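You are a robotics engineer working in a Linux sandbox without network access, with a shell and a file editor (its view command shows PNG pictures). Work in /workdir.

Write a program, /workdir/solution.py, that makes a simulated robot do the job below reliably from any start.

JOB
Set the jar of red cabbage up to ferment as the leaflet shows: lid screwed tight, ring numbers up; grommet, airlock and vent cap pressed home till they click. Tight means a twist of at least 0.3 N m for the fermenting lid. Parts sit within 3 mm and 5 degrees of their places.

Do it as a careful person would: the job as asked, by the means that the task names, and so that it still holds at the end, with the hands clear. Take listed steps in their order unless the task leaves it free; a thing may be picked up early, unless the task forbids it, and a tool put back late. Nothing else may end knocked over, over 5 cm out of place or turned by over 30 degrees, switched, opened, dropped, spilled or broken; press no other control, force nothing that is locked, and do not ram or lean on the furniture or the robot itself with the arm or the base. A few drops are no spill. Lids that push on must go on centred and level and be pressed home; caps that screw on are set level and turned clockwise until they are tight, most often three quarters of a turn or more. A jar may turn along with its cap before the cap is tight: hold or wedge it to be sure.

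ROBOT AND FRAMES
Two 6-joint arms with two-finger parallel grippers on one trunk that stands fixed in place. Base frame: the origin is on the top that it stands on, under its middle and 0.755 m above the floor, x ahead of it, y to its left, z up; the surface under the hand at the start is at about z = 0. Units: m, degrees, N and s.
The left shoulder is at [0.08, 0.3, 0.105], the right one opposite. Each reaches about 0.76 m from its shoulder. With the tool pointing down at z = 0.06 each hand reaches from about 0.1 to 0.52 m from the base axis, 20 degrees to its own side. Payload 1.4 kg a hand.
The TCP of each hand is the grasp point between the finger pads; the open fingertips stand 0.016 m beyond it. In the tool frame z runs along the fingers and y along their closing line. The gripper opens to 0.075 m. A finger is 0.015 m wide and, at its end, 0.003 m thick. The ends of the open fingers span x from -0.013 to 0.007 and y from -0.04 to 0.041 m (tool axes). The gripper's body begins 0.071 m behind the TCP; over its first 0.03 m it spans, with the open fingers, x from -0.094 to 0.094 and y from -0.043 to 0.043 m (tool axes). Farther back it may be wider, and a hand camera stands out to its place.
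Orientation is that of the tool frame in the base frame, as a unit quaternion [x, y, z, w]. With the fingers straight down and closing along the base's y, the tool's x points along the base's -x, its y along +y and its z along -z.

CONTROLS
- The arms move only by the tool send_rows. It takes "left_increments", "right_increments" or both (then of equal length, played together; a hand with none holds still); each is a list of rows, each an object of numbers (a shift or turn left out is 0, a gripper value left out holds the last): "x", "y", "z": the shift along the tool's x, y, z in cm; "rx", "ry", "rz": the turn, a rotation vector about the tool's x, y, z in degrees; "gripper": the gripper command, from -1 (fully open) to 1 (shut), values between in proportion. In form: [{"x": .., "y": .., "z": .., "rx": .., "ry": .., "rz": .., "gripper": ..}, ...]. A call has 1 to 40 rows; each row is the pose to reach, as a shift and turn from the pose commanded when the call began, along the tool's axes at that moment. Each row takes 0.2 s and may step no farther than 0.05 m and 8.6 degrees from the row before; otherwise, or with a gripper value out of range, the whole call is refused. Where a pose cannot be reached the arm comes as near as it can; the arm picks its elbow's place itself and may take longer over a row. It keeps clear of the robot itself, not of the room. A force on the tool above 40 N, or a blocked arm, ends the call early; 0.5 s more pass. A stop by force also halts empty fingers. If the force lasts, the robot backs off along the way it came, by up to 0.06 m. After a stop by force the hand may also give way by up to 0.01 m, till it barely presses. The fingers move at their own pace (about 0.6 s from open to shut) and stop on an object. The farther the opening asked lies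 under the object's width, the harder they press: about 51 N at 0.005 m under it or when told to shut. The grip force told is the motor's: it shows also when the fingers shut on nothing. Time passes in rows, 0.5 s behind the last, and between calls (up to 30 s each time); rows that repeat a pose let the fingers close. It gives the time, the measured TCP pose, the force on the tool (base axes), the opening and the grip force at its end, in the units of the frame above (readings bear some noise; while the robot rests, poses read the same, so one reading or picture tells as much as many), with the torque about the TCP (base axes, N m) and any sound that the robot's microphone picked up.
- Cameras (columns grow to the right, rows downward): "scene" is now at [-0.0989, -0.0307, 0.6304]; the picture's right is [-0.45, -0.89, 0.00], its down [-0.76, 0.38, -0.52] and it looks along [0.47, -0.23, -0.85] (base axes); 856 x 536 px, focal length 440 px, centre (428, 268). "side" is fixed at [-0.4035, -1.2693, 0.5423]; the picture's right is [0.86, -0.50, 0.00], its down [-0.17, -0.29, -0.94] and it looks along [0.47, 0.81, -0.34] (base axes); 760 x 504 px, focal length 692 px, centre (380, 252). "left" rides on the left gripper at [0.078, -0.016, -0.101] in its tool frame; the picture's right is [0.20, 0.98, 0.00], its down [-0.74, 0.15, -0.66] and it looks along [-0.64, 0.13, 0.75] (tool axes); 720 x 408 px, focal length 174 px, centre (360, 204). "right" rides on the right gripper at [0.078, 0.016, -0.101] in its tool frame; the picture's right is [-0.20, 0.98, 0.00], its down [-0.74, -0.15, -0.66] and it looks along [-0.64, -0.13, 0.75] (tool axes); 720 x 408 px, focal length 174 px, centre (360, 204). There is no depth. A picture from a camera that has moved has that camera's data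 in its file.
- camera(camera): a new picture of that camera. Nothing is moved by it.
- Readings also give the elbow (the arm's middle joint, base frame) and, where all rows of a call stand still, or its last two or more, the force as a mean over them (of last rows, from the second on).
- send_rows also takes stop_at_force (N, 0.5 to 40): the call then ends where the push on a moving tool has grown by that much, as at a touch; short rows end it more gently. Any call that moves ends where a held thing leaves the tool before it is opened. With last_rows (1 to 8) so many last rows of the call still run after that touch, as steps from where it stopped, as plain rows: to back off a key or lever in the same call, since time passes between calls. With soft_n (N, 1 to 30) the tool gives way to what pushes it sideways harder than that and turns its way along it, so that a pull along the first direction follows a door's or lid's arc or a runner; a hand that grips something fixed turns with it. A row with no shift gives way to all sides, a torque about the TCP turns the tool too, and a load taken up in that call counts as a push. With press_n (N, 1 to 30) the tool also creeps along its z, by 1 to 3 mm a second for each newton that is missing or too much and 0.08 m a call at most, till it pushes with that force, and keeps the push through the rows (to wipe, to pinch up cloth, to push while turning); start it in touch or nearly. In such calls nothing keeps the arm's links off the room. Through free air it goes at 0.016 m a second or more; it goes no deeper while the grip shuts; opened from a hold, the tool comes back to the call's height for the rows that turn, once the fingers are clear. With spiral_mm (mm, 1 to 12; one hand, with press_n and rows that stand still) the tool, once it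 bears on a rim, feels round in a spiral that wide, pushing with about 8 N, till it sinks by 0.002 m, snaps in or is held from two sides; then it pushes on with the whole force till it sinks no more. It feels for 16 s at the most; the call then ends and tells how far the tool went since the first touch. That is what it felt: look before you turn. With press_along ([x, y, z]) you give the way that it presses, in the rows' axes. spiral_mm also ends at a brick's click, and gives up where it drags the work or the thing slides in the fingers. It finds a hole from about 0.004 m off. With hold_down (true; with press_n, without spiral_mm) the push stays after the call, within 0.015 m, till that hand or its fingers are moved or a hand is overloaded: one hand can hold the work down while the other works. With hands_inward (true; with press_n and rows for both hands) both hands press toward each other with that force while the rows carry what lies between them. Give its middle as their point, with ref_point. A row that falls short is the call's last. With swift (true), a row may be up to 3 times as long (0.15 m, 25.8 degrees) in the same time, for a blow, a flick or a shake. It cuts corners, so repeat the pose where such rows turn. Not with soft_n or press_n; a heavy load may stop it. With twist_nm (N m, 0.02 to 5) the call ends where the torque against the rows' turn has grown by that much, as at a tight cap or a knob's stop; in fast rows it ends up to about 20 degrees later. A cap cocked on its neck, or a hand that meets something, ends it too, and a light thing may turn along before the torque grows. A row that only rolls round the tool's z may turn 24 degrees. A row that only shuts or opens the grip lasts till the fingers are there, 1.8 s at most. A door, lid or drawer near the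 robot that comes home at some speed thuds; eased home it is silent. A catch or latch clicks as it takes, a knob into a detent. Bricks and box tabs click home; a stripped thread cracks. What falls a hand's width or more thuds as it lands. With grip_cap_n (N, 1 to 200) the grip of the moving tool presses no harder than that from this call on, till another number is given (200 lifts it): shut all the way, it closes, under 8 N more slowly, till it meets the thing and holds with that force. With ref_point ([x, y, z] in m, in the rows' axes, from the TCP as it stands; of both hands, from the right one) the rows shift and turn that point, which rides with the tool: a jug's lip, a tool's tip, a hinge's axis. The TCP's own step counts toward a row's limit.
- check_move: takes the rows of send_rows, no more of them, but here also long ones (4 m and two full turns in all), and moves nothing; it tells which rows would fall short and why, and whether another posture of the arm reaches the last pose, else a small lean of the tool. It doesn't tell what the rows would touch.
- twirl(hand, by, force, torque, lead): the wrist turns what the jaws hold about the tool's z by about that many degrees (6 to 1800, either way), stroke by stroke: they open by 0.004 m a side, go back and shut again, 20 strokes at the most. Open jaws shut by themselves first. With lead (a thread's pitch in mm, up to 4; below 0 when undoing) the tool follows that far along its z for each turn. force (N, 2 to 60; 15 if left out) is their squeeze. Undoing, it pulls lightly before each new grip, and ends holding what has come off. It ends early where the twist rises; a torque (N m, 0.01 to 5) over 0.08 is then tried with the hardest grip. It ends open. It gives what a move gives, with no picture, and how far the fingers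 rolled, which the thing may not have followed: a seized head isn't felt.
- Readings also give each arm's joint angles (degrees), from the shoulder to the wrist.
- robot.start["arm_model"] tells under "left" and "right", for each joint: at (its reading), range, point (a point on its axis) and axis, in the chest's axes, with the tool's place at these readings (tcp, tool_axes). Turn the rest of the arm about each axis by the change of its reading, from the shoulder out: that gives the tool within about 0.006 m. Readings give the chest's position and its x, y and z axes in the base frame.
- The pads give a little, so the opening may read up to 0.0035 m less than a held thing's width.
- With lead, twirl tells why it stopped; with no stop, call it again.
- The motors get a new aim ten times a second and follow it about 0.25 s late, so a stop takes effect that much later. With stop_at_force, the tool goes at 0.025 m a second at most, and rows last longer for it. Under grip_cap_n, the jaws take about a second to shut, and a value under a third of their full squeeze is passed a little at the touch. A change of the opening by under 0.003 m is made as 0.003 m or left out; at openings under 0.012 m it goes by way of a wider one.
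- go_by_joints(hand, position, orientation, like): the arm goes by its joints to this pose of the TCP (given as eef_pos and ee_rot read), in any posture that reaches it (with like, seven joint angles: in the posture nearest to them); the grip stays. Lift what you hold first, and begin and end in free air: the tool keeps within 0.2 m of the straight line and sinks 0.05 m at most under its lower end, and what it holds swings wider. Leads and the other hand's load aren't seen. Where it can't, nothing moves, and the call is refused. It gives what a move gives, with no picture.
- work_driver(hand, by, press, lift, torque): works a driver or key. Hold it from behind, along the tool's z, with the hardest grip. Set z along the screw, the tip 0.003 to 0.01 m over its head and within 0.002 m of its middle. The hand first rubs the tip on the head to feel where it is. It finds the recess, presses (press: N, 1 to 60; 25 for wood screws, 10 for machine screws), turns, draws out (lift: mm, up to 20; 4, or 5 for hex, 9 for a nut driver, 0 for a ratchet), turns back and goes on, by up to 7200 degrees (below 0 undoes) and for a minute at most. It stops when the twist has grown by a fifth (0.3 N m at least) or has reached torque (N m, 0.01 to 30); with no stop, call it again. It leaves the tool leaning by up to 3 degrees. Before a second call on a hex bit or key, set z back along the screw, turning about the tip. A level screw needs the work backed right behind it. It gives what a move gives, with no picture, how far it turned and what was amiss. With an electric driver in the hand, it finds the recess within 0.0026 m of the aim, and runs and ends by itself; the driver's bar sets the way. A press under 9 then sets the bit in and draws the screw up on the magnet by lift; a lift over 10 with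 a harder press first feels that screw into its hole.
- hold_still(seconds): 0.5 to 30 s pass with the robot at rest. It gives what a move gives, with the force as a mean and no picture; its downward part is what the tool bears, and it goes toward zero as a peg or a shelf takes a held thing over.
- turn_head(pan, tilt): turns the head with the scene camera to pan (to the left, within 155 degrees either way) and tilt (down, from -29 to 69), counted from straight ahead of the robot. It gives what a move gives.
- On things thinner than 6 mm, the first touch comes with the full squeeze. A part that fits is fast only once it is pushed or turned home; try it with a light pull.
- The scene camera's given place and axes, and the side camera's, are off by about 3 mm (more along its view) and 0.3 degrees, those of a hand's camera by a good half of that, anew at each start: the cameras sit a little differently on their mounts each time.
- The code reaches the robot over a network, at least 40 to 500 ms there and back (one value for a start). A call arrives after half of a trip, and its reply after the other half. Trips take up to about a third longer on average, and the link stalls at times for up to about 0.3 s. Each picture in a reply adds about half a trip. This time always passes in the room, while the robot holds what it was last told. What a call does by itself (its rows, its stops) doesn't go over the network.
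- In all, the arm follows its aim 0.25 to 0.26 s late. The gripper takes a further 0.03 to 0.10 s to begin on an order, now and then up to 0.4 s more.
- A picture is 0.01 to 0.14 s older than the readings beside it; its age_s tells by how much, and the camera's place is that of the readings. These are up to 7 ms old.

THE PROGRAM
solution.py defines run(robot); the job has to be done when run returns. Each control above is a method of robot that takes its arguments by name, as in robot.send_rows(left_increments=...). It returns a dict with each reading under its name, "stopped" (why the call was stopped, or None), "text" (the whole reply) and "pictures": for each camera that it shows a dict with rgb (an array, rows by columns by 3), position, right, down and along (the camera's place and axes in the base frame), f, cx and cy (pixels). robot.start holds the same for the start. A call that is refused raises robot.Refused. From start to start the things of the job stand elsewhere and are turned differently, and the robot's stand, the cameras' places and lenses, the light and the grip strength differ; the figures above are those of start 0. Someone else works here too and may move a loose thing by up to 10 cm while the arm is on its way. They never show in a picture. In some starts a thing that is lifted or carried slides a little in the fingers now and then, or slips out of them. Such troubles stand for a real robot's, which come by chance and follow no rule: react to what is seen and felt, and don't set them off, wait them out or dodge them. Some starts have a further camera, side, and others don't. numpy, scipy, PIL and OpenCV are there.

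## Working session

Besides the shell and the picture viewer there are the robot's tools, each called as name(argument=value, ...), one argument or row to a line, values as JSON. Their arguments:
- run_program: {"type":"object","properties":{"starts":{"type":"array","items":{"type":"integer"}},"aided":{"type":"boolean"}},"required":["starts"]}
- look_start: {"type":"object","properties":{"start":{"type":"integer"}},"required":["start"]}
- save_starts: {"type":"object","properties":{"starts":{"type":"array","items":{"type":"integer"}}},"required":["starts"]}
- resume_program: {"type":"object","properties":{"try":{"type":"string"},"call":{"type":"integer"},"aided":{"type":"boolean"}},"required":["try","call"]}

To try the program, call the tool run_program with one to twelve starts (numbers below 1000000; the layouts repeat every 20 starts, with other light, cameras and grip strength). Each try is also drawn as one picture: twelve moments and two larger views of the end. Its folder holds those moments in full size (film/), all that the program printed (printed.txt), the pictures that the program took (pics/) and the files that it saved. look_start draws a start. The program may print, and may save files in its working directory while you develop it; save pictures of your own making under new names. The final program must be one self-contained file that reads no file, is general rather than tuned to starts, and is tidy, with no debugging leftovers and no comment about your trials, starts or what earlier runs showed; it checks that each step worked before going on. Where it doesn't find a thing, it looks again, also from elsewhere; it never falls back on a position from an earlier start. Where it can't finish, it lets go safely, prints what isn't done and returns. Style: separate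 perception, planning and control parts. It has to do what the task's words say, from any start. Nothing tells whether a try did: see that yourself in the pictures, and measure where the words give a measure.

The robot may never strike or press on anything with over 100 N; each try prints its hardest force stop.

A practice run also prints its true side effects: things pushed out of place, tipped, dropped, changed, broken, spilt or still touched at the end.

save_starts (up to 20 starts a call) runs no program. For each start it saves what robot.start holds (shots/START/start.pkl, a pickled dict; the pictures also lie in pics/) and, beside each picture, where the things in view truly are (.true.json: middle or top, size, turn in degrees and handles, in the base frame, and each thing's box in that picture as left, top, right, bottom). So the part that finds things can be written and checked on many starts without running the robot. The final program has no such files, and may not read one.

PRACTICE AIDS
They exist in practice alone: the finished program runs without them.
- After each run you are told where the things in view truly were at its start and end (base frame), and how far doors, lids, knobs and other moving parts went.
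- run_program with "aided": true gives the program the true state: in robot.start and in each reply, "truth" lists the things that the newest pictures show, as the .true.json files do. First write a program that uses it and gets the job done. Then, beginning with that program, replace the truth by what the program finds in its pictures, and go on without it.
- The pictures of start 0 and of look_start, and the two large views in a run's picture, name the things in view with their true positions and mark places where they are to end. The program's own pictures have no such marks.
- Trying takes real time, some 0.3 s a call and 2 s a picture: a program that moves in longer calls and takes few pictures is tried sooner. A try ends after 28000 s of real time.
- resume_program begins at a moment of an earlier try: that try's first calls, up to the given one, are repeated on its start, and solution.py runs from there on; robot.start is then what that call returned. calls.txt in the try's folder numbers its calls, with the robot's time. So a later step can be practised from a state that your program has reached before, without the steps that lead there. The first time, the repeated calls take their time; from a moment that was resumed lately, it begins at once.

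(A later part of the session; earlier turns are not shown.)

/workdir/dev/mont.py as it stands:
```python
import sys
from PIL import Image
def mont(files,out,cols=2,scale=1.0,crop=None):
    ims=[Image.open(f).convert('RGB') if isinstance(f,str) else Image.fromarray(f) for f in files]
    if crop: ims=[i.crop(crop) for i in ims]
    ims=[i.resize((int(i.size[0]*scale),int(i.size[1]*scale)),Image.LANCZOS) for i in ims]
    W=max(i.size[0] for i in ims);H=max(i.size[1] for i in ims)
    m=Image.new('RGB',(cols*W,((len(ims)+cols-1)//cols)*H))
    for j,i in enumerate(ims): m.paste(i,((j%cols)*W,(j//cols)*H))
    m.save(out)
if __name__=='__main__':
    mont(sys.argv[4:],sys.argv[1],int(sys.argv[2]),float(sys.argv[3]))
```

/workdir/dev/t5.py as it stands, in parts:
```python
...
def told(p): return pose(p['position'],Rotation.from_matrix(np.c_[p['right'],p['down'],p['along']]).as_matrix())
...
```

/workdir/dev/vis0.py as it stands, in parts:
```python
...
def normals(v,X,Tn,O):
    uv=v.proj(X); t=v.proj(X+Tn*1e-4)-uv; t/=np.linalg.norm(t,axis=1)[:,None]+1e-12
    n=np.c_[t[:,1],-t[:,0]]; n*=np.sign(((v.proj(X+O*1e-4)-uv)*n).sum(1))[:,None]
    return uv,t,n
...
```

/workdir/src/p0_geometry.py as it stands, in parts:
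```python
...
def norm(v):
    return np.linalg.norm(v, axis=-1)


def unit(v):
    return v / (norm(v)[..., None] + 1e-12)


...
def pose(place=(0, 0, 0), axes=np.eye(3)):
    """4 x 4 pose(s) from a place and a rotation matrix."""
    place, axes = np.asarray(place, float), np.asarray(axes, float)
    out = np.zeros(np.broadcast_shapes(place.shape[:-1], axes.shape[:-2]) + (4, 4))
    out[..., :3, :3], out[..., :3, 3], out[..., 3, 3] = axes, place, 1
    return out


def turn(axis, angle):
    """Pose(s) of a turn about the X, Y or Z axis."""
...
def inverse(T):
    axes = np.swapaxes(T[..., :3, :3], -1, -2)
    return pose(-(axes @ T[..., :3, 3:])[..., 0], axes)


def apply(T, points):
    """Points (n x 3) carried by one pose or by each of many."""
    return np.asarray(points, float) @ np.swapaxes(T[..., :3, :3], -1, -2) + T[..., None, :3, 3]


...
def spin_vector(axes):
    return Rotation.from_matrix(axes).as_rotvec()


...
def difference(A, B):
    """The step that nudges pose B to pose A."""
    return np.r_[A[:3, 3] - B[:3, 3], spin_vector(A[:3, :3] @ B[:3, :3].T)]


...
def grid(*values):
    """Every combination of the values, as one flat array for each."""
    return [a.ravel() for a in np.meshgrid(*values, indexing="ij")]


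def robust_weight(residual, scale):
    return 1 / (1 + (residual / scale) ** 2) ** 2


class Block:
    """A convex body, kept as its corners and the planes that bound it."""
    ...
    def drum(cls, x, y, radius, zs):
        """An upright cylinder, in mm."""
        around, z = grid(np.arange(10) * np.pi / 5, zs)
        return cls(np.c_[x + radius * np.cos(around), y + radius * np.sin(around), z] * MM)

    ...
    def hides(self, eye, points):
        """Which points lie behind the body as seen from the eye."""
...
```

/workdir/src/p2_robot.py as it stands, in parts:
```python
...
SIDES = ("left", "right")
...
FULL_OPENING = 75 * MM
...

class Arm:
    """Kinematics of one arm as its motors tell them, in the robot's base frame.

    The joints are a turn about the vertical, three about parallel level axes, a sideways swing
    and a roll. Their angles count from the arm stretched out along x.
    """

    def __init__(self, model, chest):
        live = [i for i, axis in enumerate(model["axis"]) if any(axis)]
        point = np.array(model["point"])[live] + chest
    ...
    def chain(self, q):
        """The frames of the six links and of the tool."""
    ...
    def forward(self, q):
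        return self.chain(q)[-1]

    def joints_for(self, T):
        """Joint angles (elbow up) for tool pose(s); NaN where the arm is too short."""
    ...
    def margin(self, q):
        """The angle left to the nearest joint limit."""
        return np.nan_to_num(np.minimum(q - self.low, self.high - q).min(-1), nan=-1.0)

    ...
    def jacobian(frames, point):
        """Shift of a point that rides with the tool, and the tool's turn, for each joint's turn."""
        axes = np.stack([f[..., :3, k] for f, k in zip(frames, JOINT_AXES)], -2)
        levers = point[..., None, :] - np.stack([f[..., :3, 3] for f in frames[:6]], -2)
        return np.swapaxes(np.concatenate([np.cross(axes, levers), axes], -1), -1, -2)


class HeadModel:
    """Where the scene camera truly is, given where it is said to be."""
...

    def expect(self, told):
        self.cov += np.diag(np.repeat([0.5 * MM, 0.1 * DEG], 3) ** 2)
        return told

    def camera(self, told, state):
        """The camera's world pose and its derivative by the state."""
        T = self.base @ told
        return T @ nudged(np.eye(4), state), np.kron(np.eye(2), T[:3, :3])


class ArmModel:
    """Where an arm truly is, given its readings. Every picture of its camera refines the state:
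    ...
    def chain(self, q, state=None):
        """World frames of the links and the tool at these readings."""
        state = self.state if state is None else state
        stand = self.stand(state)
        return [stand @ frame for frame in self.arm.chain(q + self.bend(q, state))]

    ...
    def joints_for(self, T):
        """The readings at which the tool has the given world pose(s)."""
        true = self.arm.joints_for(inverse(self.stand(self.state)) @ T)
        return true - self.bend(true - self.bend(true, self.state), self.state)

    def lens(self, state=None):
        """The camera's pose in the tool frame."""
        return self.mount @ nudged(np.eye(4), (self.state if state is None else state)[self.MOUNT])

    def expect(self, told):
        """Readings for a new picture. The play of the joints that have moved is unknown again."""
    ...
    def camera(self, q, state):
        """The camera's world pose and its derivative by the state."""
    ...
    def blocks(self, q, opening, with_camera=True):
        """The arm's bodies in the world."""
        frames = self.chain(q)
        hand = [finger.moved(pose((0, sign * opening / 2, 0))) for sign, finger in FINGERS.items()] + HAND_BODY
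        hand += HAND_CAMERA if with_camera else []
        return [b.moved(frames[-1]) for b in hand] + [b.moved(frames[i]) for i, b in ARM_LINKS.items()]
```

```bash
cd /workdir; cat > src/p1_things.py <<'E'


# ======================================================================================
# Models: the board and what is fixed to it
# ======================================================================================

BOARD_HALF = np.array([120, 310]) * MM
BOARD_TOP = 12 * MM
BOARD_COLOUR = np.array([110.0, 122.0, 106.0])
JAR_RIM = 137 * MM
LEAFLET_FACE = np.array([(266.8, -140, 3.3), (266.8, 280.4, 3.3), (418.1, 280.4, 265.6), (418.1, -140, 265.6)]) * MM

BOARD = Block.box((-120, 120), (-310, 310), (-10, 12))
HOLDER = Block.box((-56, 56), (-56, 56), (0, 38))
JAR_BODY = Block.box((-44, 44), (-44, 44), (12, 112))
JAR_NECK = Block.drum(0, 0, 43, (100, 137))
SOCKETS = [Block.drum(50, -120, 17, (0, 32)), Block.drum(-69, -201, 15, (0, 20))]


def board_edges(eye):
    """Lines (from, to, side on which it is darker) that can be seen from the eye whatever the
    stage of the job: the outlines of board, holder and leaflet."""
    lines = []
    for k, sign in zip(*grid((X, Y), (-1, 1))):
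        out, run = np.eye(3)[k] * sign, np.eye(3)[1 - k]
        if eye @ out > BOARD_HALF[k]:
            middle, dark = out * (BOARD_HALF[k] - 0.4 * MM) + 11.2 * MM * UP, out - UP
        else:
            middle = out * (BOARD_HALF[k] - 2.4 * MM) + 10 * MM * UP
            dark = unit(np.cross(eye - middle, run))
            dark *= np.sign(dark @ out)
            middle += 2 * MM * dark
        lines.append((middle - run * BOARD_HALF[1 - k], middle + run * BOARD_HALF[1 - k], dark))
        if eye @ out > 70 * MM:
            middle = (55.6 * out + 36.6 * UP) * MM
            lines.append((middle - run * 52 * MM, middle + run * 52 * MM, out - UP))
    for a, b in zip(LEAFLET_FACE, np.roll(LEAFLET_FACE, -1, 0)):
        lines.append((a, b, unit(a + b - 2 * LEAFLET_FACE.mean(0))))
    return lines
E
cat > src/p3_views.py <<'E'


# ======================================================================================
# Perception: pictures and where they were taken from
# ======================================================================================

class View:
    """A picture, the world pose of its camera, and the bodies that hide things from it."""

    def __init__(self, name, picture):
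        self.name = name
        self.image = picture["rgb"].astype(np.float32)
        self.size = np.array(self.image.shape[1::-1])
        self.focal = picture["f"]
        self.centre = np.array([picture["cx"], picture["cy"]]) - 0.5
        axes = np.c_[picture["right"], picture["down"], picture["along"]]
        self.told = pose(picture["position"], Rotation.from_matrix(axes).as_matrix())
        self.T = self.told
        self.blocks = []
        self.maps = {}

    @property
    def eye(self):
        return self.T[:3, 3]

    def project(self, points, T=None):
        local = apply(inverse(self.T if T is None else T), points)
        return local[..., :2] / np.maximum(local[..., 2:], 1e-3) * self.focal + self.centre

    def depth(self, points):
        return (points - self.eye) @ self.T[:3, 2]

    def frames(self, points, border=4):
        """Which points lie in the picture."""
        at = self.project(points)
        return (self.depth(points) > 0.02) & ((at > border) & (at < self.size - 1 - border)).all(-1)

    def sees(self, points, more=()):
        """Which points lie in the picture with nothing known in front of them."""
        seen = self.frames(points)
        for block in (*self.blocks, *more):
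            seen &= ~block.hides(self.eye, points)
        return seen

    @staticmethod
    def sample(image, at):
        flat = at.reshape(-1, at.shape[-2], 2).astype(np.float32)
        values = cv2.remap(image, flat, None, cv2.INTER_LINEAR, borderMode=cv2.BORDER_REPLICATE)
        return values.reshape(at.shape[:-1] + image.shape[2:])

    def greenness(self):
        """Tells board and leaflet from the wooden table, whatever the light."""
        smooth = cv2.GaussianBlur(self.image, (0, 0), 1.0) + 4
        return np.log(smooth[..., 1] / smooth[..., 0])

    def across(self, points, runs, outs):
        """Where edges appear, and the direction in the picture that leads out across them."""
        at = self.project(points)
        normal = unit(self.project(points + 1e-4 * runs) - at)[:, ::-1] * (1, -1)
        return at, normal * np.sign(dot(self.project(points + 1e-4 * outs) - at, normal))[:, None]

    def profiles(self, image, at, normal, offsets):
        """The image along short lines across edges, each a mean of three side by side."""
        line = at[:, None] + offsets[:, None] * normal[:, None]
        run = (normal[:, ::-1] * (1, -1))[:, None]
        return sum(self.sample(image, line + k * run) for k in (-1, 0, 1)) / 3

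    def slope(self, points, normal):
        """Pixels that a point moves along the normal for each metre that it moves in the world."""
        local = apply(inverse(self.T), points)
        rate = np.c_[normal, -dot(normal, local[:, :2]) / local[:, 2]] * (self.focal / local[:, 2:])
        return rate @ self.T[:3, :3].T


def peak(score, offsets, reach):
    """The best offset of each row, between samples, favouring those near zero; and its score."""
    best = (score * np.exp(-0.5 * (offsets / reach) ** 2))[:, 1:-1].argmax(1) + 1
    before, at, after = (score[np.arange(len(score)), best + k] for k in (-1, 0, 1))
    shift = np.clip((before - after) / np.minimum(before - 2 * at + after, -1e-9) / 2, -1, 1)
    return offsets[best] + shift * (offsets[1] - offsets[0]), np.where(at >= np.maximum(before, after) * 0.9, at, 0)


def spread_along(lines, spacing):
    """Points along lines, with each one's run and outward direction."""
    parts = []
    for a, b, out in lines:
        share = np.linspace(0.04, 0.96, max(2, int(norm(b - a) / spacing)))[:, None]
        parts.append((a + (b - a) * share, np.tile(unit(b - a), (len(share), 1)), np.tile(out, (len(share), 1))))
    return [np.concatenate(column) for column in zip(*parts)]


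def brightness_edges(view, points, runs, outs, reach):
    """Finds where it gets darker across the given edges. Gives which were found, where, and their normals."""
    if "brightness" not in view.maps:
        view.maps["brightness"] = view.image @ np.array([0, 0.6, 0.4], np.float32)
    at, normal = view.across(points, runs, outs)
    offsets = np.arange(-reach - 1, reach + 1.1, 0.5)
    level = view.profiles(view.maps["brightness"], at, normal, offsets)
    offset, fall = peak(level[:, :-2] - level[:, 2:], offsets[1:-1], reach)
    return fall > np.maximum(3, 0.05 * level.mean(1)), at + offset[:, None] * normal, normal


def find_board(view):
    """The board's rough pose in the base frame, from a picture whose pose is taken as told."""
    cell, count = 5 * MM, 300
    middle = np.array([0.3, 0.0, BOARD_TOP])
    x, y = grid(*[(np.arange(count) - count / 2) * cell] * 2)
    size = np.round(2 * BOARD_HALF[::-1] / cell).astype(int)
    green, best = view.greenness(), (0.0, None)
    for yaw in np.arange(-90, 90, 3) * DEG:
        frame = pose(middle) @ turn(Z, yaw)
        points = apply(frame, np.c_[x, y, 0 * x]).reshape(count, count, 3)
        seen = view.frames(points).astype(np.float32)
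        level = view.sample(green, view.project(points))
        level = np.clip(level - np.percentile(level[seen > 0], 30), 0.15, 0.45) * seen

        def summed(image, grow):
            return cv2.boxFilter(image, -1, tuple(int(s) for s in size + grow), normalize=False)

        def band(inner, outer):
            weight = summed(seen, outer) - summed(seen, inner)
            return (summed(level, outer) - summed(level, inner) + 0.3 * 200) / (weight + 200)

        score = band(-16, 0) - band(0, 10) + 0.5 * (band(-size.min() + 1, -16) - 0.3)
        index = np.unravel_index(score.argmax(), score.shape)
        if score[index] > best[0]:
            best = score[index], pose(points[index] * (1, 1, 0), frame[:3, :3])
    return best[1] if best[0] > 0.12 else None


def lock_on(view, model, reading, rng):
    """A state of the camera's model under which the board's outline roughly fits the picture."""
    T, by_state = model.camera(reading, model.state)
    cov = by_state @ model.cov @ by_state.T
    points, runs, outs = spread_along(board_edges(T[:3, 3]), 15 * MM)
    seen = view.sees(points)
    if seen.sum() < 10:
        return model.state
    at, normal = view.across(points[seen], runs[seen], outs[seen])
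    green, mean, spread = view.greenness(), np.zeros(6), cov * 1.5
    for width in (16, 10, 6, 4, 3):
        steps = rng.multivariate_normal(mean, spread, 400)
        tried = pose(T[:3, 3] + steps[:, :3], Rotation.from_rotvec(steps[:, 3:]).as_matrix() @ T[:3, :3])
        at = view.project(points[seen], tried)
        framed = ((at > 0) & (at < view.size)).all(-1)
        smooth = cv2.GaussianBlur(green, (0, 0), width / 3)
        step = view.sample(smooth, at - width / 2 * normal) - view.sample(smooth, at + width / 2 * normal)
        score = np.where(framed, np.clip(step, -0.2, 0.5), 0.15).mean(1) - 0.002 * dot(steps, steps @ np.linalg.inv(cov))
        elite = steps[np.argsort(-score)[:30]]
        mean, spread = elite.mean(0), np.cov(elite.T) + 0.1 * spread
    return model.state + model.cov @ by_state.T @ np.linalg.solve(cov, mean)


def localise(view, model, reading, rng, finger_lines=()):
    """Sets the view's pose from the fixed edges in it and teaches the camera's model what they show.
    Edges of the hand's own fingers tell how its camera is mounted. Gives the share of edges that fit."""
    view.T, by_state = model.camera(reading, model.state)
    doubt = np.sqrt(np.diag(by_state @ model.cov @ by_state.T))
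    lost = (doubt[3:].max() + doubt[:3].max() / 0.3) * view.focal > 3
    state = lock_on(view, model, reading, rng) if lost else model.state
    prior = np.linalg.inv(model.cov)
    for reach, scale in ((6, 3), (4, 2), (3, 1.2), (2, 0.8))[0 if lost else 1:]:
        view.T = model.camera(reading, state)[0]
        edges = spread_along(board_edges(view.eye), 8 * MM)
        edges = [column[view.sees(edges[0])] for column in edges]
        riding = np.zeros(len(edges[0]), bool)
        if len(finger_lines):
            to_world = view.T @ inverse(model.lens(state))
            points, runs, outs = spread_along(finger_lines, 2 * MM)
            carried = apply(to_world, points), runs @ to_world[:3, :3].T, outs @ to_world[:3, :3].T
            edges = [np.concatenate(pair) for pair in zip(edges, carried)]
            riding = np.r_[riding, np.ones(len(points), bool)]
        if (~riding).sum() < 15:
            view.T = model.camera(reading, model.state)[0]
            return 0.0
        found, target, normal = brightness_edges(view, *edges, reach)
        for _ in range(3):
            view.T, by_state = model.camera(reading, state)
            if riding.any():
                edges[0][riding] = apply(view.T @ inverse(model.lens(state)), points)
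            residual = dot(target - view.project(edges[0]), normal)
            slope = view.slope(edges[0], normal)
            rows = -np.c_[slope, np.cross(edges[0] - view.eye, slope)] @ by_state
            rows[riding, :-6] = 0
            weight = found * robust_weight(residual, scale) / 0.9 ** 2
            information = rows.T @ (rows * weight[:, None]) + prior
            state = state + np.linalg.solve(information, rows.T @ (weight * residual) + prior @ (model.state - state))
    share = np.mean((found & (np.abs(residual) < 0.7))[~riding])
    if share > 0.4:
        model.state, model.cov = state, np.linalg.inv(information)
    view.T = model.camera(reading, model.state)[0]
    return share


def board_gain(view):
    """Gains for red, green and blue that give the board its own colour, if enough of it is seen."""
    x, y = grid(np.linspace(-1, 1, 12) * (BOARD_HALF[X] - 0.01), np.linspace(-1, 1, 30) * (BOARD_HALF[Y] - 0.01))
    points = np.c_[x, y, np.full(len(x), BOARD_TOP)]
    points = points[view.sees(points)]
    if len(points) < 30:
        return None
    colours = view.sample(view.image, view.project(points)) + 1
    level = colours.mean(1, keepdims=True)
    colour = np.median(colours / level, 0) * np.percentile(level, 65)
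    return (BOARD_COLOUR / colour).astype(np.float32)


class Sight:
    """Turns pictures into views with known poses and even colours."""

    def __init__(self, arms, start_pictures):
        self.arms = arms
        self.told = {side: View(side, start_pictures[side]).told for side in SIDES}
        self.models = {}
        self.gains = {}
        self.rng = np.random.default_rng(0)

    def anchor(self, picture):
        """Fixes the world frame to the board in a scene picture. Tells whether that worked."""
        view = View("scene", picture)
        board = find_board(view)
        if board is None:
            return False
        model = HeadModel(inverse(board))
        model.cov *= 9
        view.T, view.blocks = model.camera(view.told, model.state)[0], [HOLDER, JAR_BODY, JAR_NECK]
        if localise(view, model, view.told, self.rng) < 0.4:
            return False
        board = view.told @ inverse(view.T)
        base = inverse(pose(board[:3, 3] * (1, 1, 0)) @ turn(Z, np.arctan2(board[1, 0], board[0, 0])))
        self.base = base
        self.models = {side: ArmModel(self.arms[side], base, self.told[side]) for side in SIDES}
        self.models["scene"] = HeadModel(base)
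        return True

    def view(self, name, picture, joints, openings):
        view, model = View(name, picture), self.models[name]
        reading = model.expect(view.told if name == "scene" else joints[name])

        def place_blocks():
            view.blocks = [HOLDER, JAR_BODY, JAR_NECK]
            for side in SIDES:
                view.blocks += self.models[side].blocks(joints[side], openings[side], side != name)

        view.T = model.camera(reading, model.state)[0]
        place_blocks()
        wide_open = name != "scene" and openings[name] > FULL_OPENING - 1 * MM
        view.fit = localise(view, model, reading, self.rng, finger_edges(name) if wide_open else ())
        place_blocks()
        gain = board_gain(view) if view.fit > 0.4 else None
        if gain is not None:
            self.gains[name] = gain
        view.image = view.image * self.gains.get(name, np.float32(1))
        return view
E
python3 - <<'E'
import re
s=open('/workdir/src/p2_robot.py').read()
s=s.replace('''    def expect(self, told):
        """Readings for a new picture. The play of the joints that have moved is unknown again."""
        q = self.arm.joints_for(told @ inverse(self.mount))
''','''    def expect(self, q):
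        """Gets ready for a new picture: the play of the joints that have moved is unknown again."""
''')
s=s.replace('''class Arm:
''','''def finger_edges(side):
    return []


class Arm:
''')
open('/workdir/src/p2_robot.py','w').write(s)
E
cat > dev/lib.py <<'E'
import glob,pickle,json,sys,time,os
exec(''.join(open(f).read() for f in sorted(glob.glob('/workdir/src/p*.py'))))
sys.path.insert(0,'/workdir/dev')
from mont import mont
np.set_printoptions(linewidth=200,precision=3,suppress=True)
def rd(l,h): return pose(l[h+'_eef_pos'],Rotation.from_quat(l[h+'_ee_rot']).as_matrix())
def start(s): return pickle.load(open(f'/workdir/shots/{s%20}/start.pkl','rb'))
def truth0(s): return {t['name']:t for c in('side','left','right','scene') for t in json.load(open(f'/workdir/shots/{s%20}/pics/000_{c}.true.json'))['things']}
def draw(v,curves=(),scale=1,crop=None,blocks=False,gamma=1):
    im=cv2.resize((np.clip(v.image/255,0,1)**gamma*255).astype(np.uint8),None,fx=scale,fy=scale,interpolation=cv2.INTER_CUBIC)
    if blocks:
        for b in v.blocks:
            if v.depth(b.corners).min()>0.005:
                cv2.polylines(im,[cv2.convexHull(np.clip((v.project(b.corners)+.5)*scale,-1e4,1e4).astype(np.int32))],True,(0,255,255),1)
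    for P,col in curves:
        P=np.asarray(P)
        if len(P)==0: continue
        uv=v.project(P[v.depth(P)>0.01]) if P.shape[1]==3 else P
        for p in (uv+0.5)*scale-0.5:
            if np.abs(p).max()<1e4: cv2.circle(im,(int(round(p[0]*16)),int(round(p[1]*16))),10,col,-1,cv2.LINE_AA,4)
    if crop is not None:
        c=(np.array(crop)*scale).astype(int); im=cv2.copyMakeBorder(im,600,600,600,600,cv2.BORDER_CONSTANT)[c[1]+600:c[3]+600,c[0]+600:c[2]+600]
    return im
E
cat > dev/t6.py <<'E'
from lib import *
for s in range(20):
    st=start(s); arms={h:Arm(st['arm_model'][h],np.array(st['chest position'])) for h in SIDES}
    S=Sight(arms,st['pictures']); t=time.time(); ok=S.anchor(st['pictures']['scene'])
    if not ok: print(s,'fail'); continue
    b=inverse(S.base); print(s,round(time.time()-t,2),(b[:2,3]-truth0(s)['fermenting board']['centre'][:2])*1000,round(np.arctan2(b[1,0],b[0,0])/DEG,2),end=' ')
    J={h:arms[h].joints_for(rd(st,h)) for h in SIDES}
    print([ (round(S.view(c,st['pictures'][c],J,dict(left=.075,right=.075)).fit,2)) for c in('scene','left','right')])
for run in('005_start1','005_start3'):
    st=start(int(run[-1])); arms={h:Arm(st['arm_model'][h],np.array(st['chest position'])) for h in SIDES}
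    S=Sight(arms,st['pictures']); S.anchor(st['pictures']['scene']); V=[];o=[]
    for e in pickle.load(open(f'runs/{run}/log.pkl','rb')):
        J={h:arms[h].joints_for(rd(e['last'],h)) for h in SIDES}; c=e['cam']
        T0=S.models[c].camera(J[c],S.models[c].state)[0] if c!='scene' else None
        t=time.time(); v=S.view(c,e['pic'],J,{h:e['last'][h+'_grip_width'] for h in SIDES}); V.append(v)
        if T0 is not None: d=difference(v.T,T0); o.append('%s%.2f/%.1f/%.2f'%(c[0],v.fit,norm(d[:3])*1e3,norm(d[3:])/DEG))
    print(' '.join(o),time.time()-t)
    for h in SIDES: x=S.models[h].state; print(x[:12]/DEG,x[18:21]/MM,x[21:24]/DEG,x[24:27]/MM)
mont([draw(v,[(spread_along(board_edges(v.eye),.008)[0],(255,0,0))],blocks=True) for v in (V[0],V[29],V[35],V[42])],'v/a.png',2)
E
cd /workdir; python3 dev/t6.py
```

```text
0 0.65 [ 0.724 -4.36 ] 0.03 [np.float64(0.92), np.float64(0.91), np.float64(0.92)]
1 0.64 [-10.082   3.501] -0.06 [np.float64(0.91), np.float64(0.9), np.float64(0.92)]
2 0.65 [-1.783  0.719] 0.34 [np.float64(0.94), np.float64(0.91), np.float64(0.92)]
3 0.62 [ 1.255 -2.487] -0.04 [np.float64(0.92), np.float64(0.89), np.float64(0.92)]
4 0.64 [-0.948 -0.551] -0.3 [np.float64(0.97), np.float64(0.7), np.float64(0.84)]
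5 0.63 [ 0.252 -2.273] -0.12 [np.float64(0.94), np.float64(0.91), np.float64(0.92)]
6 0.62 [-0.528  0.579] -0.05 [np.float64(0.92), np.float64(0.91), np.float64(0.97)]
7 0.63 [ 0.205 -9.731] -0.13 [np.float64(0.96), np.float64(0.82), np.float64(0.82)]
8 0.61 [5.459 1.708] 0.18 [np.float64(0.89), np.float64(0.84), np.float64(0.88)]
9 0.62 [1.445 1.15 ] 0.26 [np.float64(0.96), np.float64(0.94), np.float64(0.97)]
10 0.59 [ 2.619 -2.513] 0.07 [np.float64(0.94), np.float64(0.83), np.float64(0.95)]
11 0.6 [1.243 1.173] -0.14 [np.float64(0.93), np.float64(0.9), np.float64(0.95)]
12 0.64 [ 0.961 -2.635] -0.14 [np.float64(0.92), np.float64(0.88), np.float64(0.87)]
13 0.65 [-1.096 -2.564] -0.27 [np.float64(0.89), np.float64(0.9), np.float64(0.93)]
14 0.62 [-2.854 -5.386] 0.04 [np.float64(0.98), np.float64(0.9), np.float64(0.96)]
15 0.62 [ 0.657 -2.39 ] 0.06 [np.float64(0.92), np.float64(0.85), np.float64(0.88)]
16 0.65 [-2.326 -2.164] 0.11 [np.float64(0.92), np.float64(0.62), np.float64(0.91)]
17 0.7 [5.312 4.802] -0.06 [np.float64(0.92), np.float64(0.81), np.float64(0.96)]
18 0.68 [ 2.733 -1.836] -0.05 [np.float64(0.93), np.float64(0.8), np.float64(0.87)]
19 0.69 [-0.424 -2.372] -0.19 [np.float64(0.93), np.float64(0.93), np.float64(0.86)]
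r0.89/10.8/1.97 r0.90/1.2/0.26 r0.91/0.3/0.09 r0.91/0.2/0.13 r0.91/0.7/0.15 r0.90/0.1/0.06 r0.89/0.2/0.06 r0.89/0.8/0.28 r0.90/0.1/0.02 r0.91/0.1/0.10 r0.90/0.1/0.04 r0.89/0.2/0.10 r0.89/0.1/0.08 r0.73/4.0/0.37 r0.81/0.9/0.33 r0.90/0.5/0.24 r0.90/0.5/0.10 r0.92/0.6/0.11 r0.91/0.7/0.16 r0.90/1.3/0.24 r0.94/0.3/0.15 r0.93/1.5/0.39 r0.97/0.7/0.45 r0.96/0.2/0.16 r0.88/0.8/0.25 r0.76/0.6/0.44 r0.95/1.5/0.64 l0.89/9.8/2.42 l0.92/1.5/0.09 l0.90/1.7/0.25 l0.74/1.4/0.63 l0.93/1.7/0.46 l0.83/1.1/0.11 l0.86/1.2/0.20 l0.86/0.3/0.02 l0.85/1.3/0.29 l0.90/1.0/0.20 l0.91/1.2/0.13 l0.88/1.1/0.25 l0.96/0.4/0.12 l0.84/0.9/0.31 l0.86/0.9/0.27 0.07168698310852051
[ 0.108 -0.002  1.468 -0.622 -0.511 -2.348  0.     0.865 -1.383  3.717  5.385  2.136] [-8.67   4.667 -0.529] [ 0.084 -1.368  0.062] [1.806 1.379 2.01 ]
[-0.148 -0.083  1.127 -1.699  0.708 -0.581  0.     1.288 -1.401  2.425  5.085  1.247] [-14.97    3.772  -0.236] [-0.094 -1.09  -0.073] [-1.585 -0.273 -1.196]
r0.88/15.0/3.60 r0.87/0.5/0.18 r0.88/0.1/0.09 r0.90/0.1/0.08 r0.90/0.6/0.16 r0.91/0.1/0.05 r0.90/0.1/0.09 r0.91/0.5/0.17 r0.92/0.3/0.09 r0.92/0.2/0.08 r0.91/0.2/0.07 r0.91/0.1/0.05 r0.91/0.0/0.06 r0.70/7.7/0.29 r0.90/1.4/0.21 r0.90/1.0/0.40 r0.87/0.3/0.04 r0.93/0.6/0.11 r0.90/0.4/0.13 r0.95/0.6/0.25 r0.97/0.1/0.13 r0.92/1.5/0.40 r0.97/0.7/0.41 r0.95/0.3/0.16 r0.87/0.6/0.21 r0.72/0.5/0.37 r0.92/1.2/0.48 l0.85/16.3/7.64 l0.89/2.1/0.18 l0.92/1.0/0.33 l0.72/1.4/0.44 l0.95/0.8/0.26 l0.73/0.5/0.13 l0.94/1.3/0.14 l0.88/1.3/0.24 l0.75/0.5/0.24 l0.87/0.8/0.30 l0.93/0.9/0.17 l0.89/1.3/0.23 l0.92/0.4/0.12 l0.86/0.7/0.32 l0.90/0.7/0.26 0.06952381134033203
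[-0.066  0.284  0.918  0.599  0.204  7.308  0.     0.942 -1.367  3.55   4.987  1.712] [ 5.415 -7.31  -0.61 ] [-0.048 -1.146 -0.034] [-1.672  0.461  1.699]
[ 0.104 -0.084  0.626  3.913 -0.654 -1.     0.     1.075 -1.392  3.505  5.391  1.311] [17.914 -0.247 -3.257] [ 0.31  -0.72   0.041] [1.328 0.465 0.455]
```

View /workdir/v/a.png

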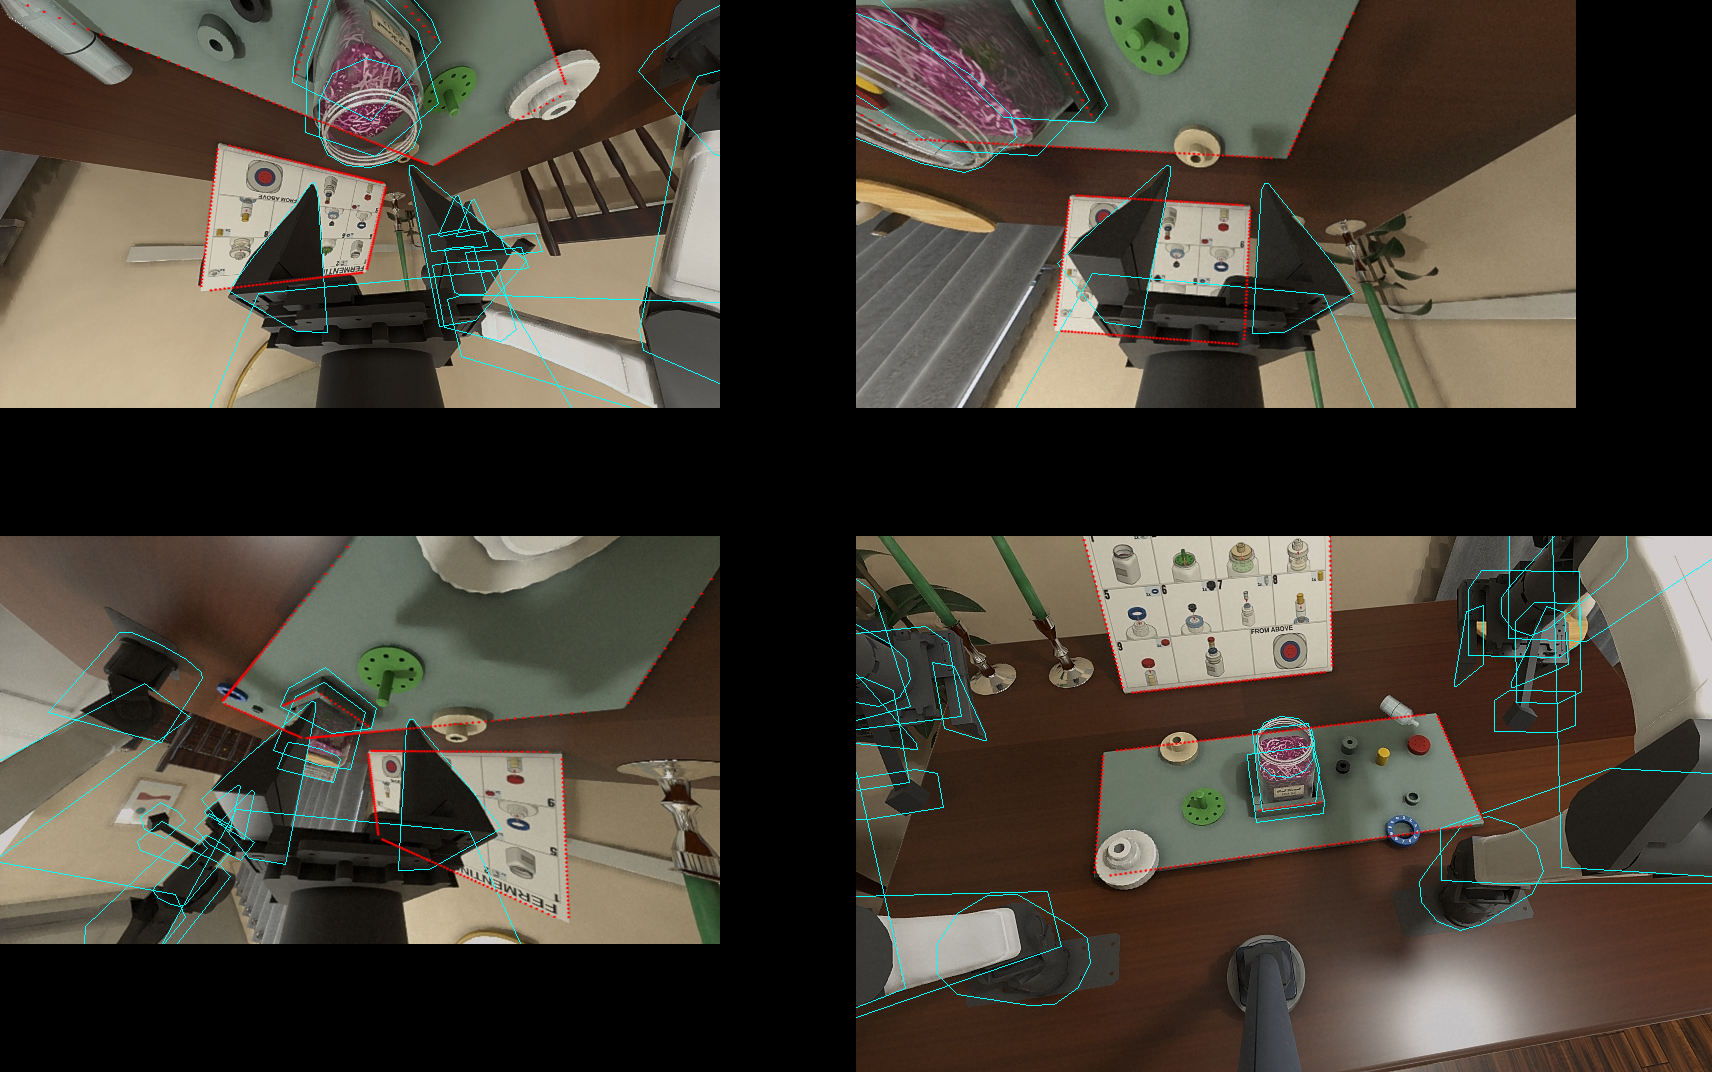

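```bash
cd /workdir; cat dev/e2.py | head -40; grep -n -i -E "STOP|reach" runs/005_start3/printed.txt | head
```

```text
def run(robot):
    b=Bot(robot)
    tr=b.truth
    J=np.array(tr['jar of red cabbage']['centre']); J[2]=0
    rng=np.random.default_rng(1)
    for h,sg in (('right',-1),('left',1)):
        home=b.tool(h,np.array([0.3,sg*0.35,0.22]),30)
        b.goj(h,b.tool(h,np.array([0.39,sg*0.3,0.17]),20)); b.goj(h,home)
        G=b.tool(h,J+[0,0,0.2],35)
        b.goj(h,G); print(h,b.err(h)); b.pic(h,'jar')
        if h=='right':
          for ax in range(3):
            out=[]
            for d in [1,2,3,4,5,6,5,4,3,2,1,0]:
                G2=G.copy(); G2[ax,3]+=d*0.001
                b.gol(h,G2); out.append((b.T(h)[:3,3]-G[:3,3])*1000)
                print(ax,d,np.round(out[-1],1),b.err(h)[1],b.last[h+'_wrist_force'],b.last[h+'_joint angles'])
                if d in(0,3,6): b.pic(h,'step')
        n=0
        while n<14:
            p=J+[rng.uniform(-.1,.12),sg*rng.uniform(0.0,0.3),rng.uniform(0.17,0.28)]
            if abs(p[1]-J[1])>0.15: p[2]-=0.08
            G=b.tool(h,p,rng.uniform(0,50),rng.uniform(-50,50),rng.uniform(-20,20))
            q=b.kin[h].ik(G)
            if q is None or (q<b.kin[h].lim[:,0]+.1).any() or (q>b.kin[h].lim[:,1]-.1).any() or np.hypot(p[0]-.06,p[1]-sg*.3)<0.25: continue
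            cam=G@np.array([0.078,0,-0.101,1])
            if np.hypot(*(cam[:2]-J[:2]))<0.11 and cam[2]<0.2: continue
            mid=b.tool(h,J+[0.03,sg*0.15,0.24],35)
            b.goj(h,mid); b.goj(h,G); b.gol(h,G); b.pic(h,'rand'); n+=1
            print(h,b.err(h))
        b.goj(h,mid); b.goj(h,home)
    b.pic('scene')
    b.save()
```

```bash
cd /workdir; cat > src/p6_control.py <<'E'


# ======================================================================================
# Control
# ======================================================================================

STIFFNESS = np.array([80.0, 80.0, 80.0, 10.0, 10.0, 10.0])
FRICTION = np.array([0.26, 0.5, 0.5, 0.45, 0.5, 0.42]) * DEG
ROWS_PER_CALL = 40


class Trouble(Exception):
    """A step did not go as planned."""


class Interrupted(Trouble):
    """The robot ended a move early."""


class Hand:
    """Moves one arm. Its joints are soft and stick, so each is aimed ahead of where it is to go by
    a lead that is learnt on the way, and forces are made by aiming the joints farther still."""

    def __init__(self, rig, side, arm):
        self.rig, self.side, self.arm = rig, side, arm
        self.aim = self.q
        self.bias, self.band, self.way = np.zeros(6), FRICTION.copy(), np.zeros(6)
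        self.load = np.zeros(6)

    def reading(self, name):
        return self.rig.readings[f"{self.side}_{name}"]

    @property
    def q(self):
        return self.arm.joints_for(pose(self.reading("eef_pos"), Rotation.from_quat(self.reading("ee_rot")).as_matrix()))

    @property
    def opening(self):
        return self.reading("grip_width")

    @property
    def model(self):
        return self.rig.sight.models[self.side]

    @property
    def tool(self):
        return self.model.tool(self.q)

    def jump(self, q):
        """Goes to a posture by the robot's own planner, which makes the aim exactly known."""
        T = self.arm.forward(q)
        self.rig.call("go_by_joints", hand=self.side, position=T[:3, 3].tolist(),
                      orientation=Rotation.from_matrix(T[:3, :3]).as_quat().tolist())
        self.way = np.sign(q - self.aim) * (np.abs(q - self.aim) > 3 * self.band)
        self.aim = q

    def send(self, aims, gripper=None, **options):
        """Plays joint aims as rows."""
        aims = np.clip(aims, self.arm.low + 0.2 * DEG, self.arm.high - 0.2 * DEG)
        for first in range(0, len(aims), ROWS_PER_CALL):
            part = aims[first:first + ROWS_PER_CALL]
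            steps = inverse(self.arm.forward(self.aim)) @ self.arm.forward(part)
            values = np.c_[steps[:, :3, 3] * 100, spin_vector(steps[:, :3, :3]) / DEG]
            rows = [dict(zip(("x", "y", "z", "rx", "ry", "rz"), row)) for row in values.tolist()]
            if gripper is not None:
                rows = [dict(row, gripper=gripper) for row in rows]
            reply = self.rig.call("send_rows", **{f"{self.side}_increments": rows}, **options)
            self.aim = part[-1]
            why = reply["stopped"] or next((key for key in reply if "approached as far" in key), None)
            if why:
                self.aim, self.way, self.load = self.q + self.bias, np.zeros(6), np.zeros(6)
                raise Interrupted(why)

    def follow(self, path, loads=None, since=None, rest=1):
        """Passes through the postures of a path, one a row, with extra joint torques if given."""
        loads = np.zeros_like(path) if loads is None else loads
        aims = []
        for step, q, load in zip(np.diff(path, axis=0, prepend=[self.q if since is None else since]), path, loads):
            self.way = np.clip(self.way + step / (0.02 * DEG), -1, 1)
            aims.append(q + self.bias + self.band * self.way + load / STIFFNESS)
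        self.load = loads[-1]
        self.send(np.array(aims + aims[-1:] * rest))

    def travel(self, path):
        """Follows a path through free air and learns the joints' leads from where they end."""
        start, way = self.q, self.way.copy()
        self.follow(path)
        miss = np.clip(path[-1] - self.q, -DEG, DEG) * (np.abs(self.way) > 0.99)
        reversed_ = (way * self.way < -0.9) & (np.abs(path - start).max(0) < 1.5 * DEG)
        self.band = np.clip(self.band + reversed_ * miss * self.way / 2, 0.5 * FRICTION, 1.6 * FRICTION)
        self.bias += miss * np.where(reversed_, 0.5, 1.0)

    def settle(self, q, tolerance=0.3 * MM, tries=5):
        """Corrects the joints till the tool, and 5 cm around it, is within the tolerance of a posture."""
        for _ in range(tries):
            now = self.q
            miss = difference(self.arm.forward(q), self.arm.forward(now))
            if max(norm(miss[:3]), norm(miss[3:]) * 50 * MM) < tolerance:
                return
            frames = self.arm.chain(now)
            effect = norm(self.arm.jacobian(frames, frames[-1][:3, 3]).T * (1, 1, 1, .05, .05, .05)) * np.abs(q - now)
            move = effect > tolerance / 4
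            self.way = np.where(move, self.way, 0.5 * self.way)
            self.travel(np.where(move, q, now)[None])

    def grip(self, opening, force=200):
        """Moves the fingers to an opening; they stop on what is between them with at most that force."""
        command = float(np.clip(1 - 2 * opening / FULL_OPENING, -1, 1))
        self.send(np.array([self.aim] * 3), command, grip_cap_n=force)


class Rig:
    """The robot: its latest readings, its two hands and its cameras."""

    def __init__(self, robot):
        self.robot, self.readings, self.sounds = robot, robot.start, []
        chest = np.round(robot.start["chest position"], 3)
        arms = {side: Arm(robot.start["arm_model"][side], chest) for side in SIDES}
        self.sight = Sight(arms, robot.start["pictures"])
        self.hands = {side: Hand(self, side, arms[side]) for side in SIDES}

    def call(self, control, **arguments):
        try:
            reply = getattr(self.robot, control)(**arguments)
        except self.robot.Refused as refusal:
            raise Trouble(f"{control} was refused: {refusal}")
        if "clock" in reply:
            self.readings = reply
        return reply

    def picture(self, camera):
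        return self.call("camera", camera=camera)["pictures"][camera]

    def look(self, camera, picture=None):
        return self.sight.view(camera, picture or self.picture(camera),
                               {side: hand.q for side, hand in self.hands.items()},
                               {side: hand.opening for side, hand in self.hands.items()})
E
cat > dev/hooks.py <<'E'


# ---- dev hooks
import pickle as _pk, time as _time
np.set_printoptions(linewidth=200,precision=2,suppress=True)
_LOG=[]; _TRUTH={}; _txt=open('log.txt','w')
def say(*a): print(*a,file=_txt,flush=True)
_call=Rig.call
def _c(self,control,**k):
    r=_call(self,control,**k)
    for t in r.get('truth',[]) or []: _TRUTH[t['name']]=t
    if r.get('stopped'): say('STOPPED',r['stopped'])
    for key in r:
        if key not in self.robot.start and key not in('pictures',) and 'mean force' not in key: say('  key',key,r[key])
    return r
Rig.call=_c
_look=Rig.look
_pf=open('log.pkl','wb')
def _l(self,camera,picture=None):
    p=picture or self.picture(camera)
    v=_look(self,camera,p)
    p=dict(p); p['rgb']=cv2.imencode('.png',p['rgb'],[cv2.IMWRITE_PNG_COMPRESSION,1])[1]
    v.n=len(_LOG); _LOG.append(1)
    _pk.dump(dict(tag=getattr(self,'tag',''),cam=camera,pic=p,last={k:x for k,x in self.readings.items() if k not in('pictures','text','truth')},truth=dict(_TRUTH),T=v.T,fit=v.fit,base=self.sight.base,states={k:m.state.copy() for k,m in self.sight.models.items()}),_pf); _pf.flush()
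    say('pic',v.n,camera,getattr(self,'tag',''),'fit %.2f'%v.fit,'t=%.0f'%self.readings['clock'])
    return v
Rig.look=_l
E
cat > dev/e5.py <<'E'
def posture(hand,az,r,z,lean,roll=0,swing=0):
    s=1 if hand.side=='right' else -1
    a=s*az*DEG; p=hand.arm.foot*(1,1,0)+[r*np.cos(a),r*np.sin(a),z]
    return hand.arm.joints_for(pose(p)@turn(Z,a+s*swing*DEG)@turn(Y,np.pi-lean*DEG)@turn(Z,s*roll*DEG))
def jpath(hand,q):
    q0=hand.q
    for n in range(1,200):
        P=q0+(q-q0)*np.linspace(0,1,n+1)[:,None]; T=hand.arm.forward(P)
        if norm(np.diff(T[:,:3,3],axis=0)).max()<0.03 and Rotation.from_matrix((inverse(T[:-1])@T[1:])[:,:3,:3]).magnitude().max()<6*DEG: return P[1:]
def run(robot):
    rig=Rig(robot); _pk.dump({k:v for k,v in robot.start.items() if k!='pictures'},open('start.pkl','wb'))
    for t in robot.start.get('truth',[]): _TRUTH[t['name']]=t
    assert rig.sight.anchor(robot.start['pictures']['scene'])
    for c in('scene','left','right'): rig.tag='start'; rig.look(c,robot.start['pictures'][c])
    rig.tag='survey'
    for h in rig.hands.values():
        h.jump(posture(h,0,.3,.2,20)); say(h.side,'jump miss',(h.aim-h.q)/DEG,h.way)
        for p in((25,.40,.26,35,30,-20),(55,.22,.2,15,-20),(0,.25,.2,16,0),(-30,.22,.2,16,0)):
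            q=posture(h,*p); h.travel(jpath(h,q)); say('miss',(q-h.q)/DEG,'bias',h.bias/DEG,'way',h.way); rig.look(h.side)
    rig.look('scene')
    for name in ['press plate','stoneware weight','day counter ring','airlock float','fermenting lid','grommet','airlock','vent cap']:
        if name not in _TRUTH: continue
        c=np.array(_TRUTH[name]['centre']); h=rig.hands['left' if c[1]>0 else 'right']
        d=c[:2]-h.arm.foot[:2]; r=norm(d); az=np.arctan2(d[1],d[0])/DEG*(1 if h.side=='right' else -1)
        w=apply(rig.sight.base,[c])[0]; rig.tag=name
        cam=w[:2]-unit(d)*0.09; close=np.abs(w[:2]).max()<0.085
        hi=posture(h,az,r,.2,20 if r<.42 else 35); lo=posture(h,az,r,c[2]+.075 if not close else .17,12 if r<.42 else 25)
        if h.arm.margin(hi)<0.02 or h.arm.margin(lo)<0.02: continue
        try:
            h.travel(jpath(h,hi)); rig.look(h.side); h.travel(jpath(h,lo))
            e=[]
            for k in range(4):
                m=difference(h.arm.forward(lo),h.arm.forward(h.q)); e.append('%.1f/%.1f'%(norm(m[:3])*1e3,norm(m[3:])/DEG)); h.settle(lo,tries=1)
            say(name,' '.join(e),'bias',h.bias/DEG,'band',h.band/DEG)
            rig.look(h.side); h.travel(jpath(h,hi))
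            if name in('fermenting lid','stoneware weight','press plate') or h.side=='left': h.travel(jpath(h,posture(h,-30,.22,.2,16)))
        except Trouble as t: say('trouble',t)
E
cat > dev/build.sh <<'E'
#!/bin/bash
# build.sh [extra files]: concatenates src + extras into solution.py
cd /workdir; cat src/p*.py "$@" > solution.py; python3 -m py_compile solution.py && wc -l solution.py
E
chmod +x dev/build.sh; dev/build.sh dev/hooks.py dev/e5.py
```

```text
823 solution.py
```

run_program(
  starts=[0],
  aided=true,
)

```text
start 0: the program ran to its end; ended at 159 s after 94 calls; force stops 0; side effects: none; picture: runs/009_start0/film.png
truly, at the start (base frame, m): press plate middle [0.163, 0.039, 0.029], turned 141.0 degrees; stoneware weight middle [0.359, -0.071, 0.028], turned 69.0 degrees; day counter ring middle [0.288, -0.486, 0.015], turned 140.0 degrees; airlock float middle [0.201, -0.357, 0.026], turned -103.0 degrees; fermenting lid middle [0.305, 0.135, 0.037], turned -39.0 degrees; grommet middle [0.221, -0.143, 0.021], turned 6.0 degrees; airlock middle [0.246, -0.627, 0.016], turned -76.0 degrees; vent cap middle [0.426, -0.2, 0.015], turned -26.0 degrees; jar of red cabbage middle [0.3, -0.17, 0.075], turned -90.0 degrees; fermenting board middle [0.3, -0.17, 0.019], turned -90.0 degrees; candlestick middle [0.648, 0.203, 0.07], turned -88.0 degrees; dinner candle middle [0.647, 0.204, 0.238], turned 97.0 degrees; candlestick middle [0.685, 0.363, 0.07], turned -95.0 degrees; dinner candle middle [0.684, 0.365, 0.238], turned 89.0 degrees; leaflet middle [0.665, -0.1, 0.133], turned -90.0 degrees; serving turntable middle [0.58, -0.618, 0.022], turned to -0.0 degrees (shut 0.0, open 360.0)
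truly, at the end (base frame, m): press plate middle [0.163, 0.039, 0.029], turned 141.0 degrees; stoneware weight middle [0.359, -0.071, 0.028], turned 69.0 degrees; day counter ring middle [0.288, -0.486, 0.015], turned 140.0 degrees; airlock float middle [0.201, -0.357, 0.026], turned -103.0 degrees; fermenting lid middle [0.305, 0.135, 0.037], turned -39.0 degrees; grommet middle [0.221, -0.143, 0.021], turned 6.0 degrees; airlock middle [0.246, -0.627, 0.016], turned -76.0 degrees; vent cap middle [0.426, -0.2, 0.015], turned -26.0 degrees; jar of red cabbage middle [0.3, -0.17, 0.075], turned -90.0 degrees; fermenting board middle [0.3, -0.17, 0.019], turned -90.0 degrees; leaflet middle [0.665, -0.1, 0.133], turned -90.0 degrees; dinner candle middle [0.684, 0.365, 0.238], turned 89.0 degrees
truly, parts that move: serving turntable turns from 0 (shut) to 360 (open) degrees: -0 at the start, -0 to -0 on the way, -0 at the end
```

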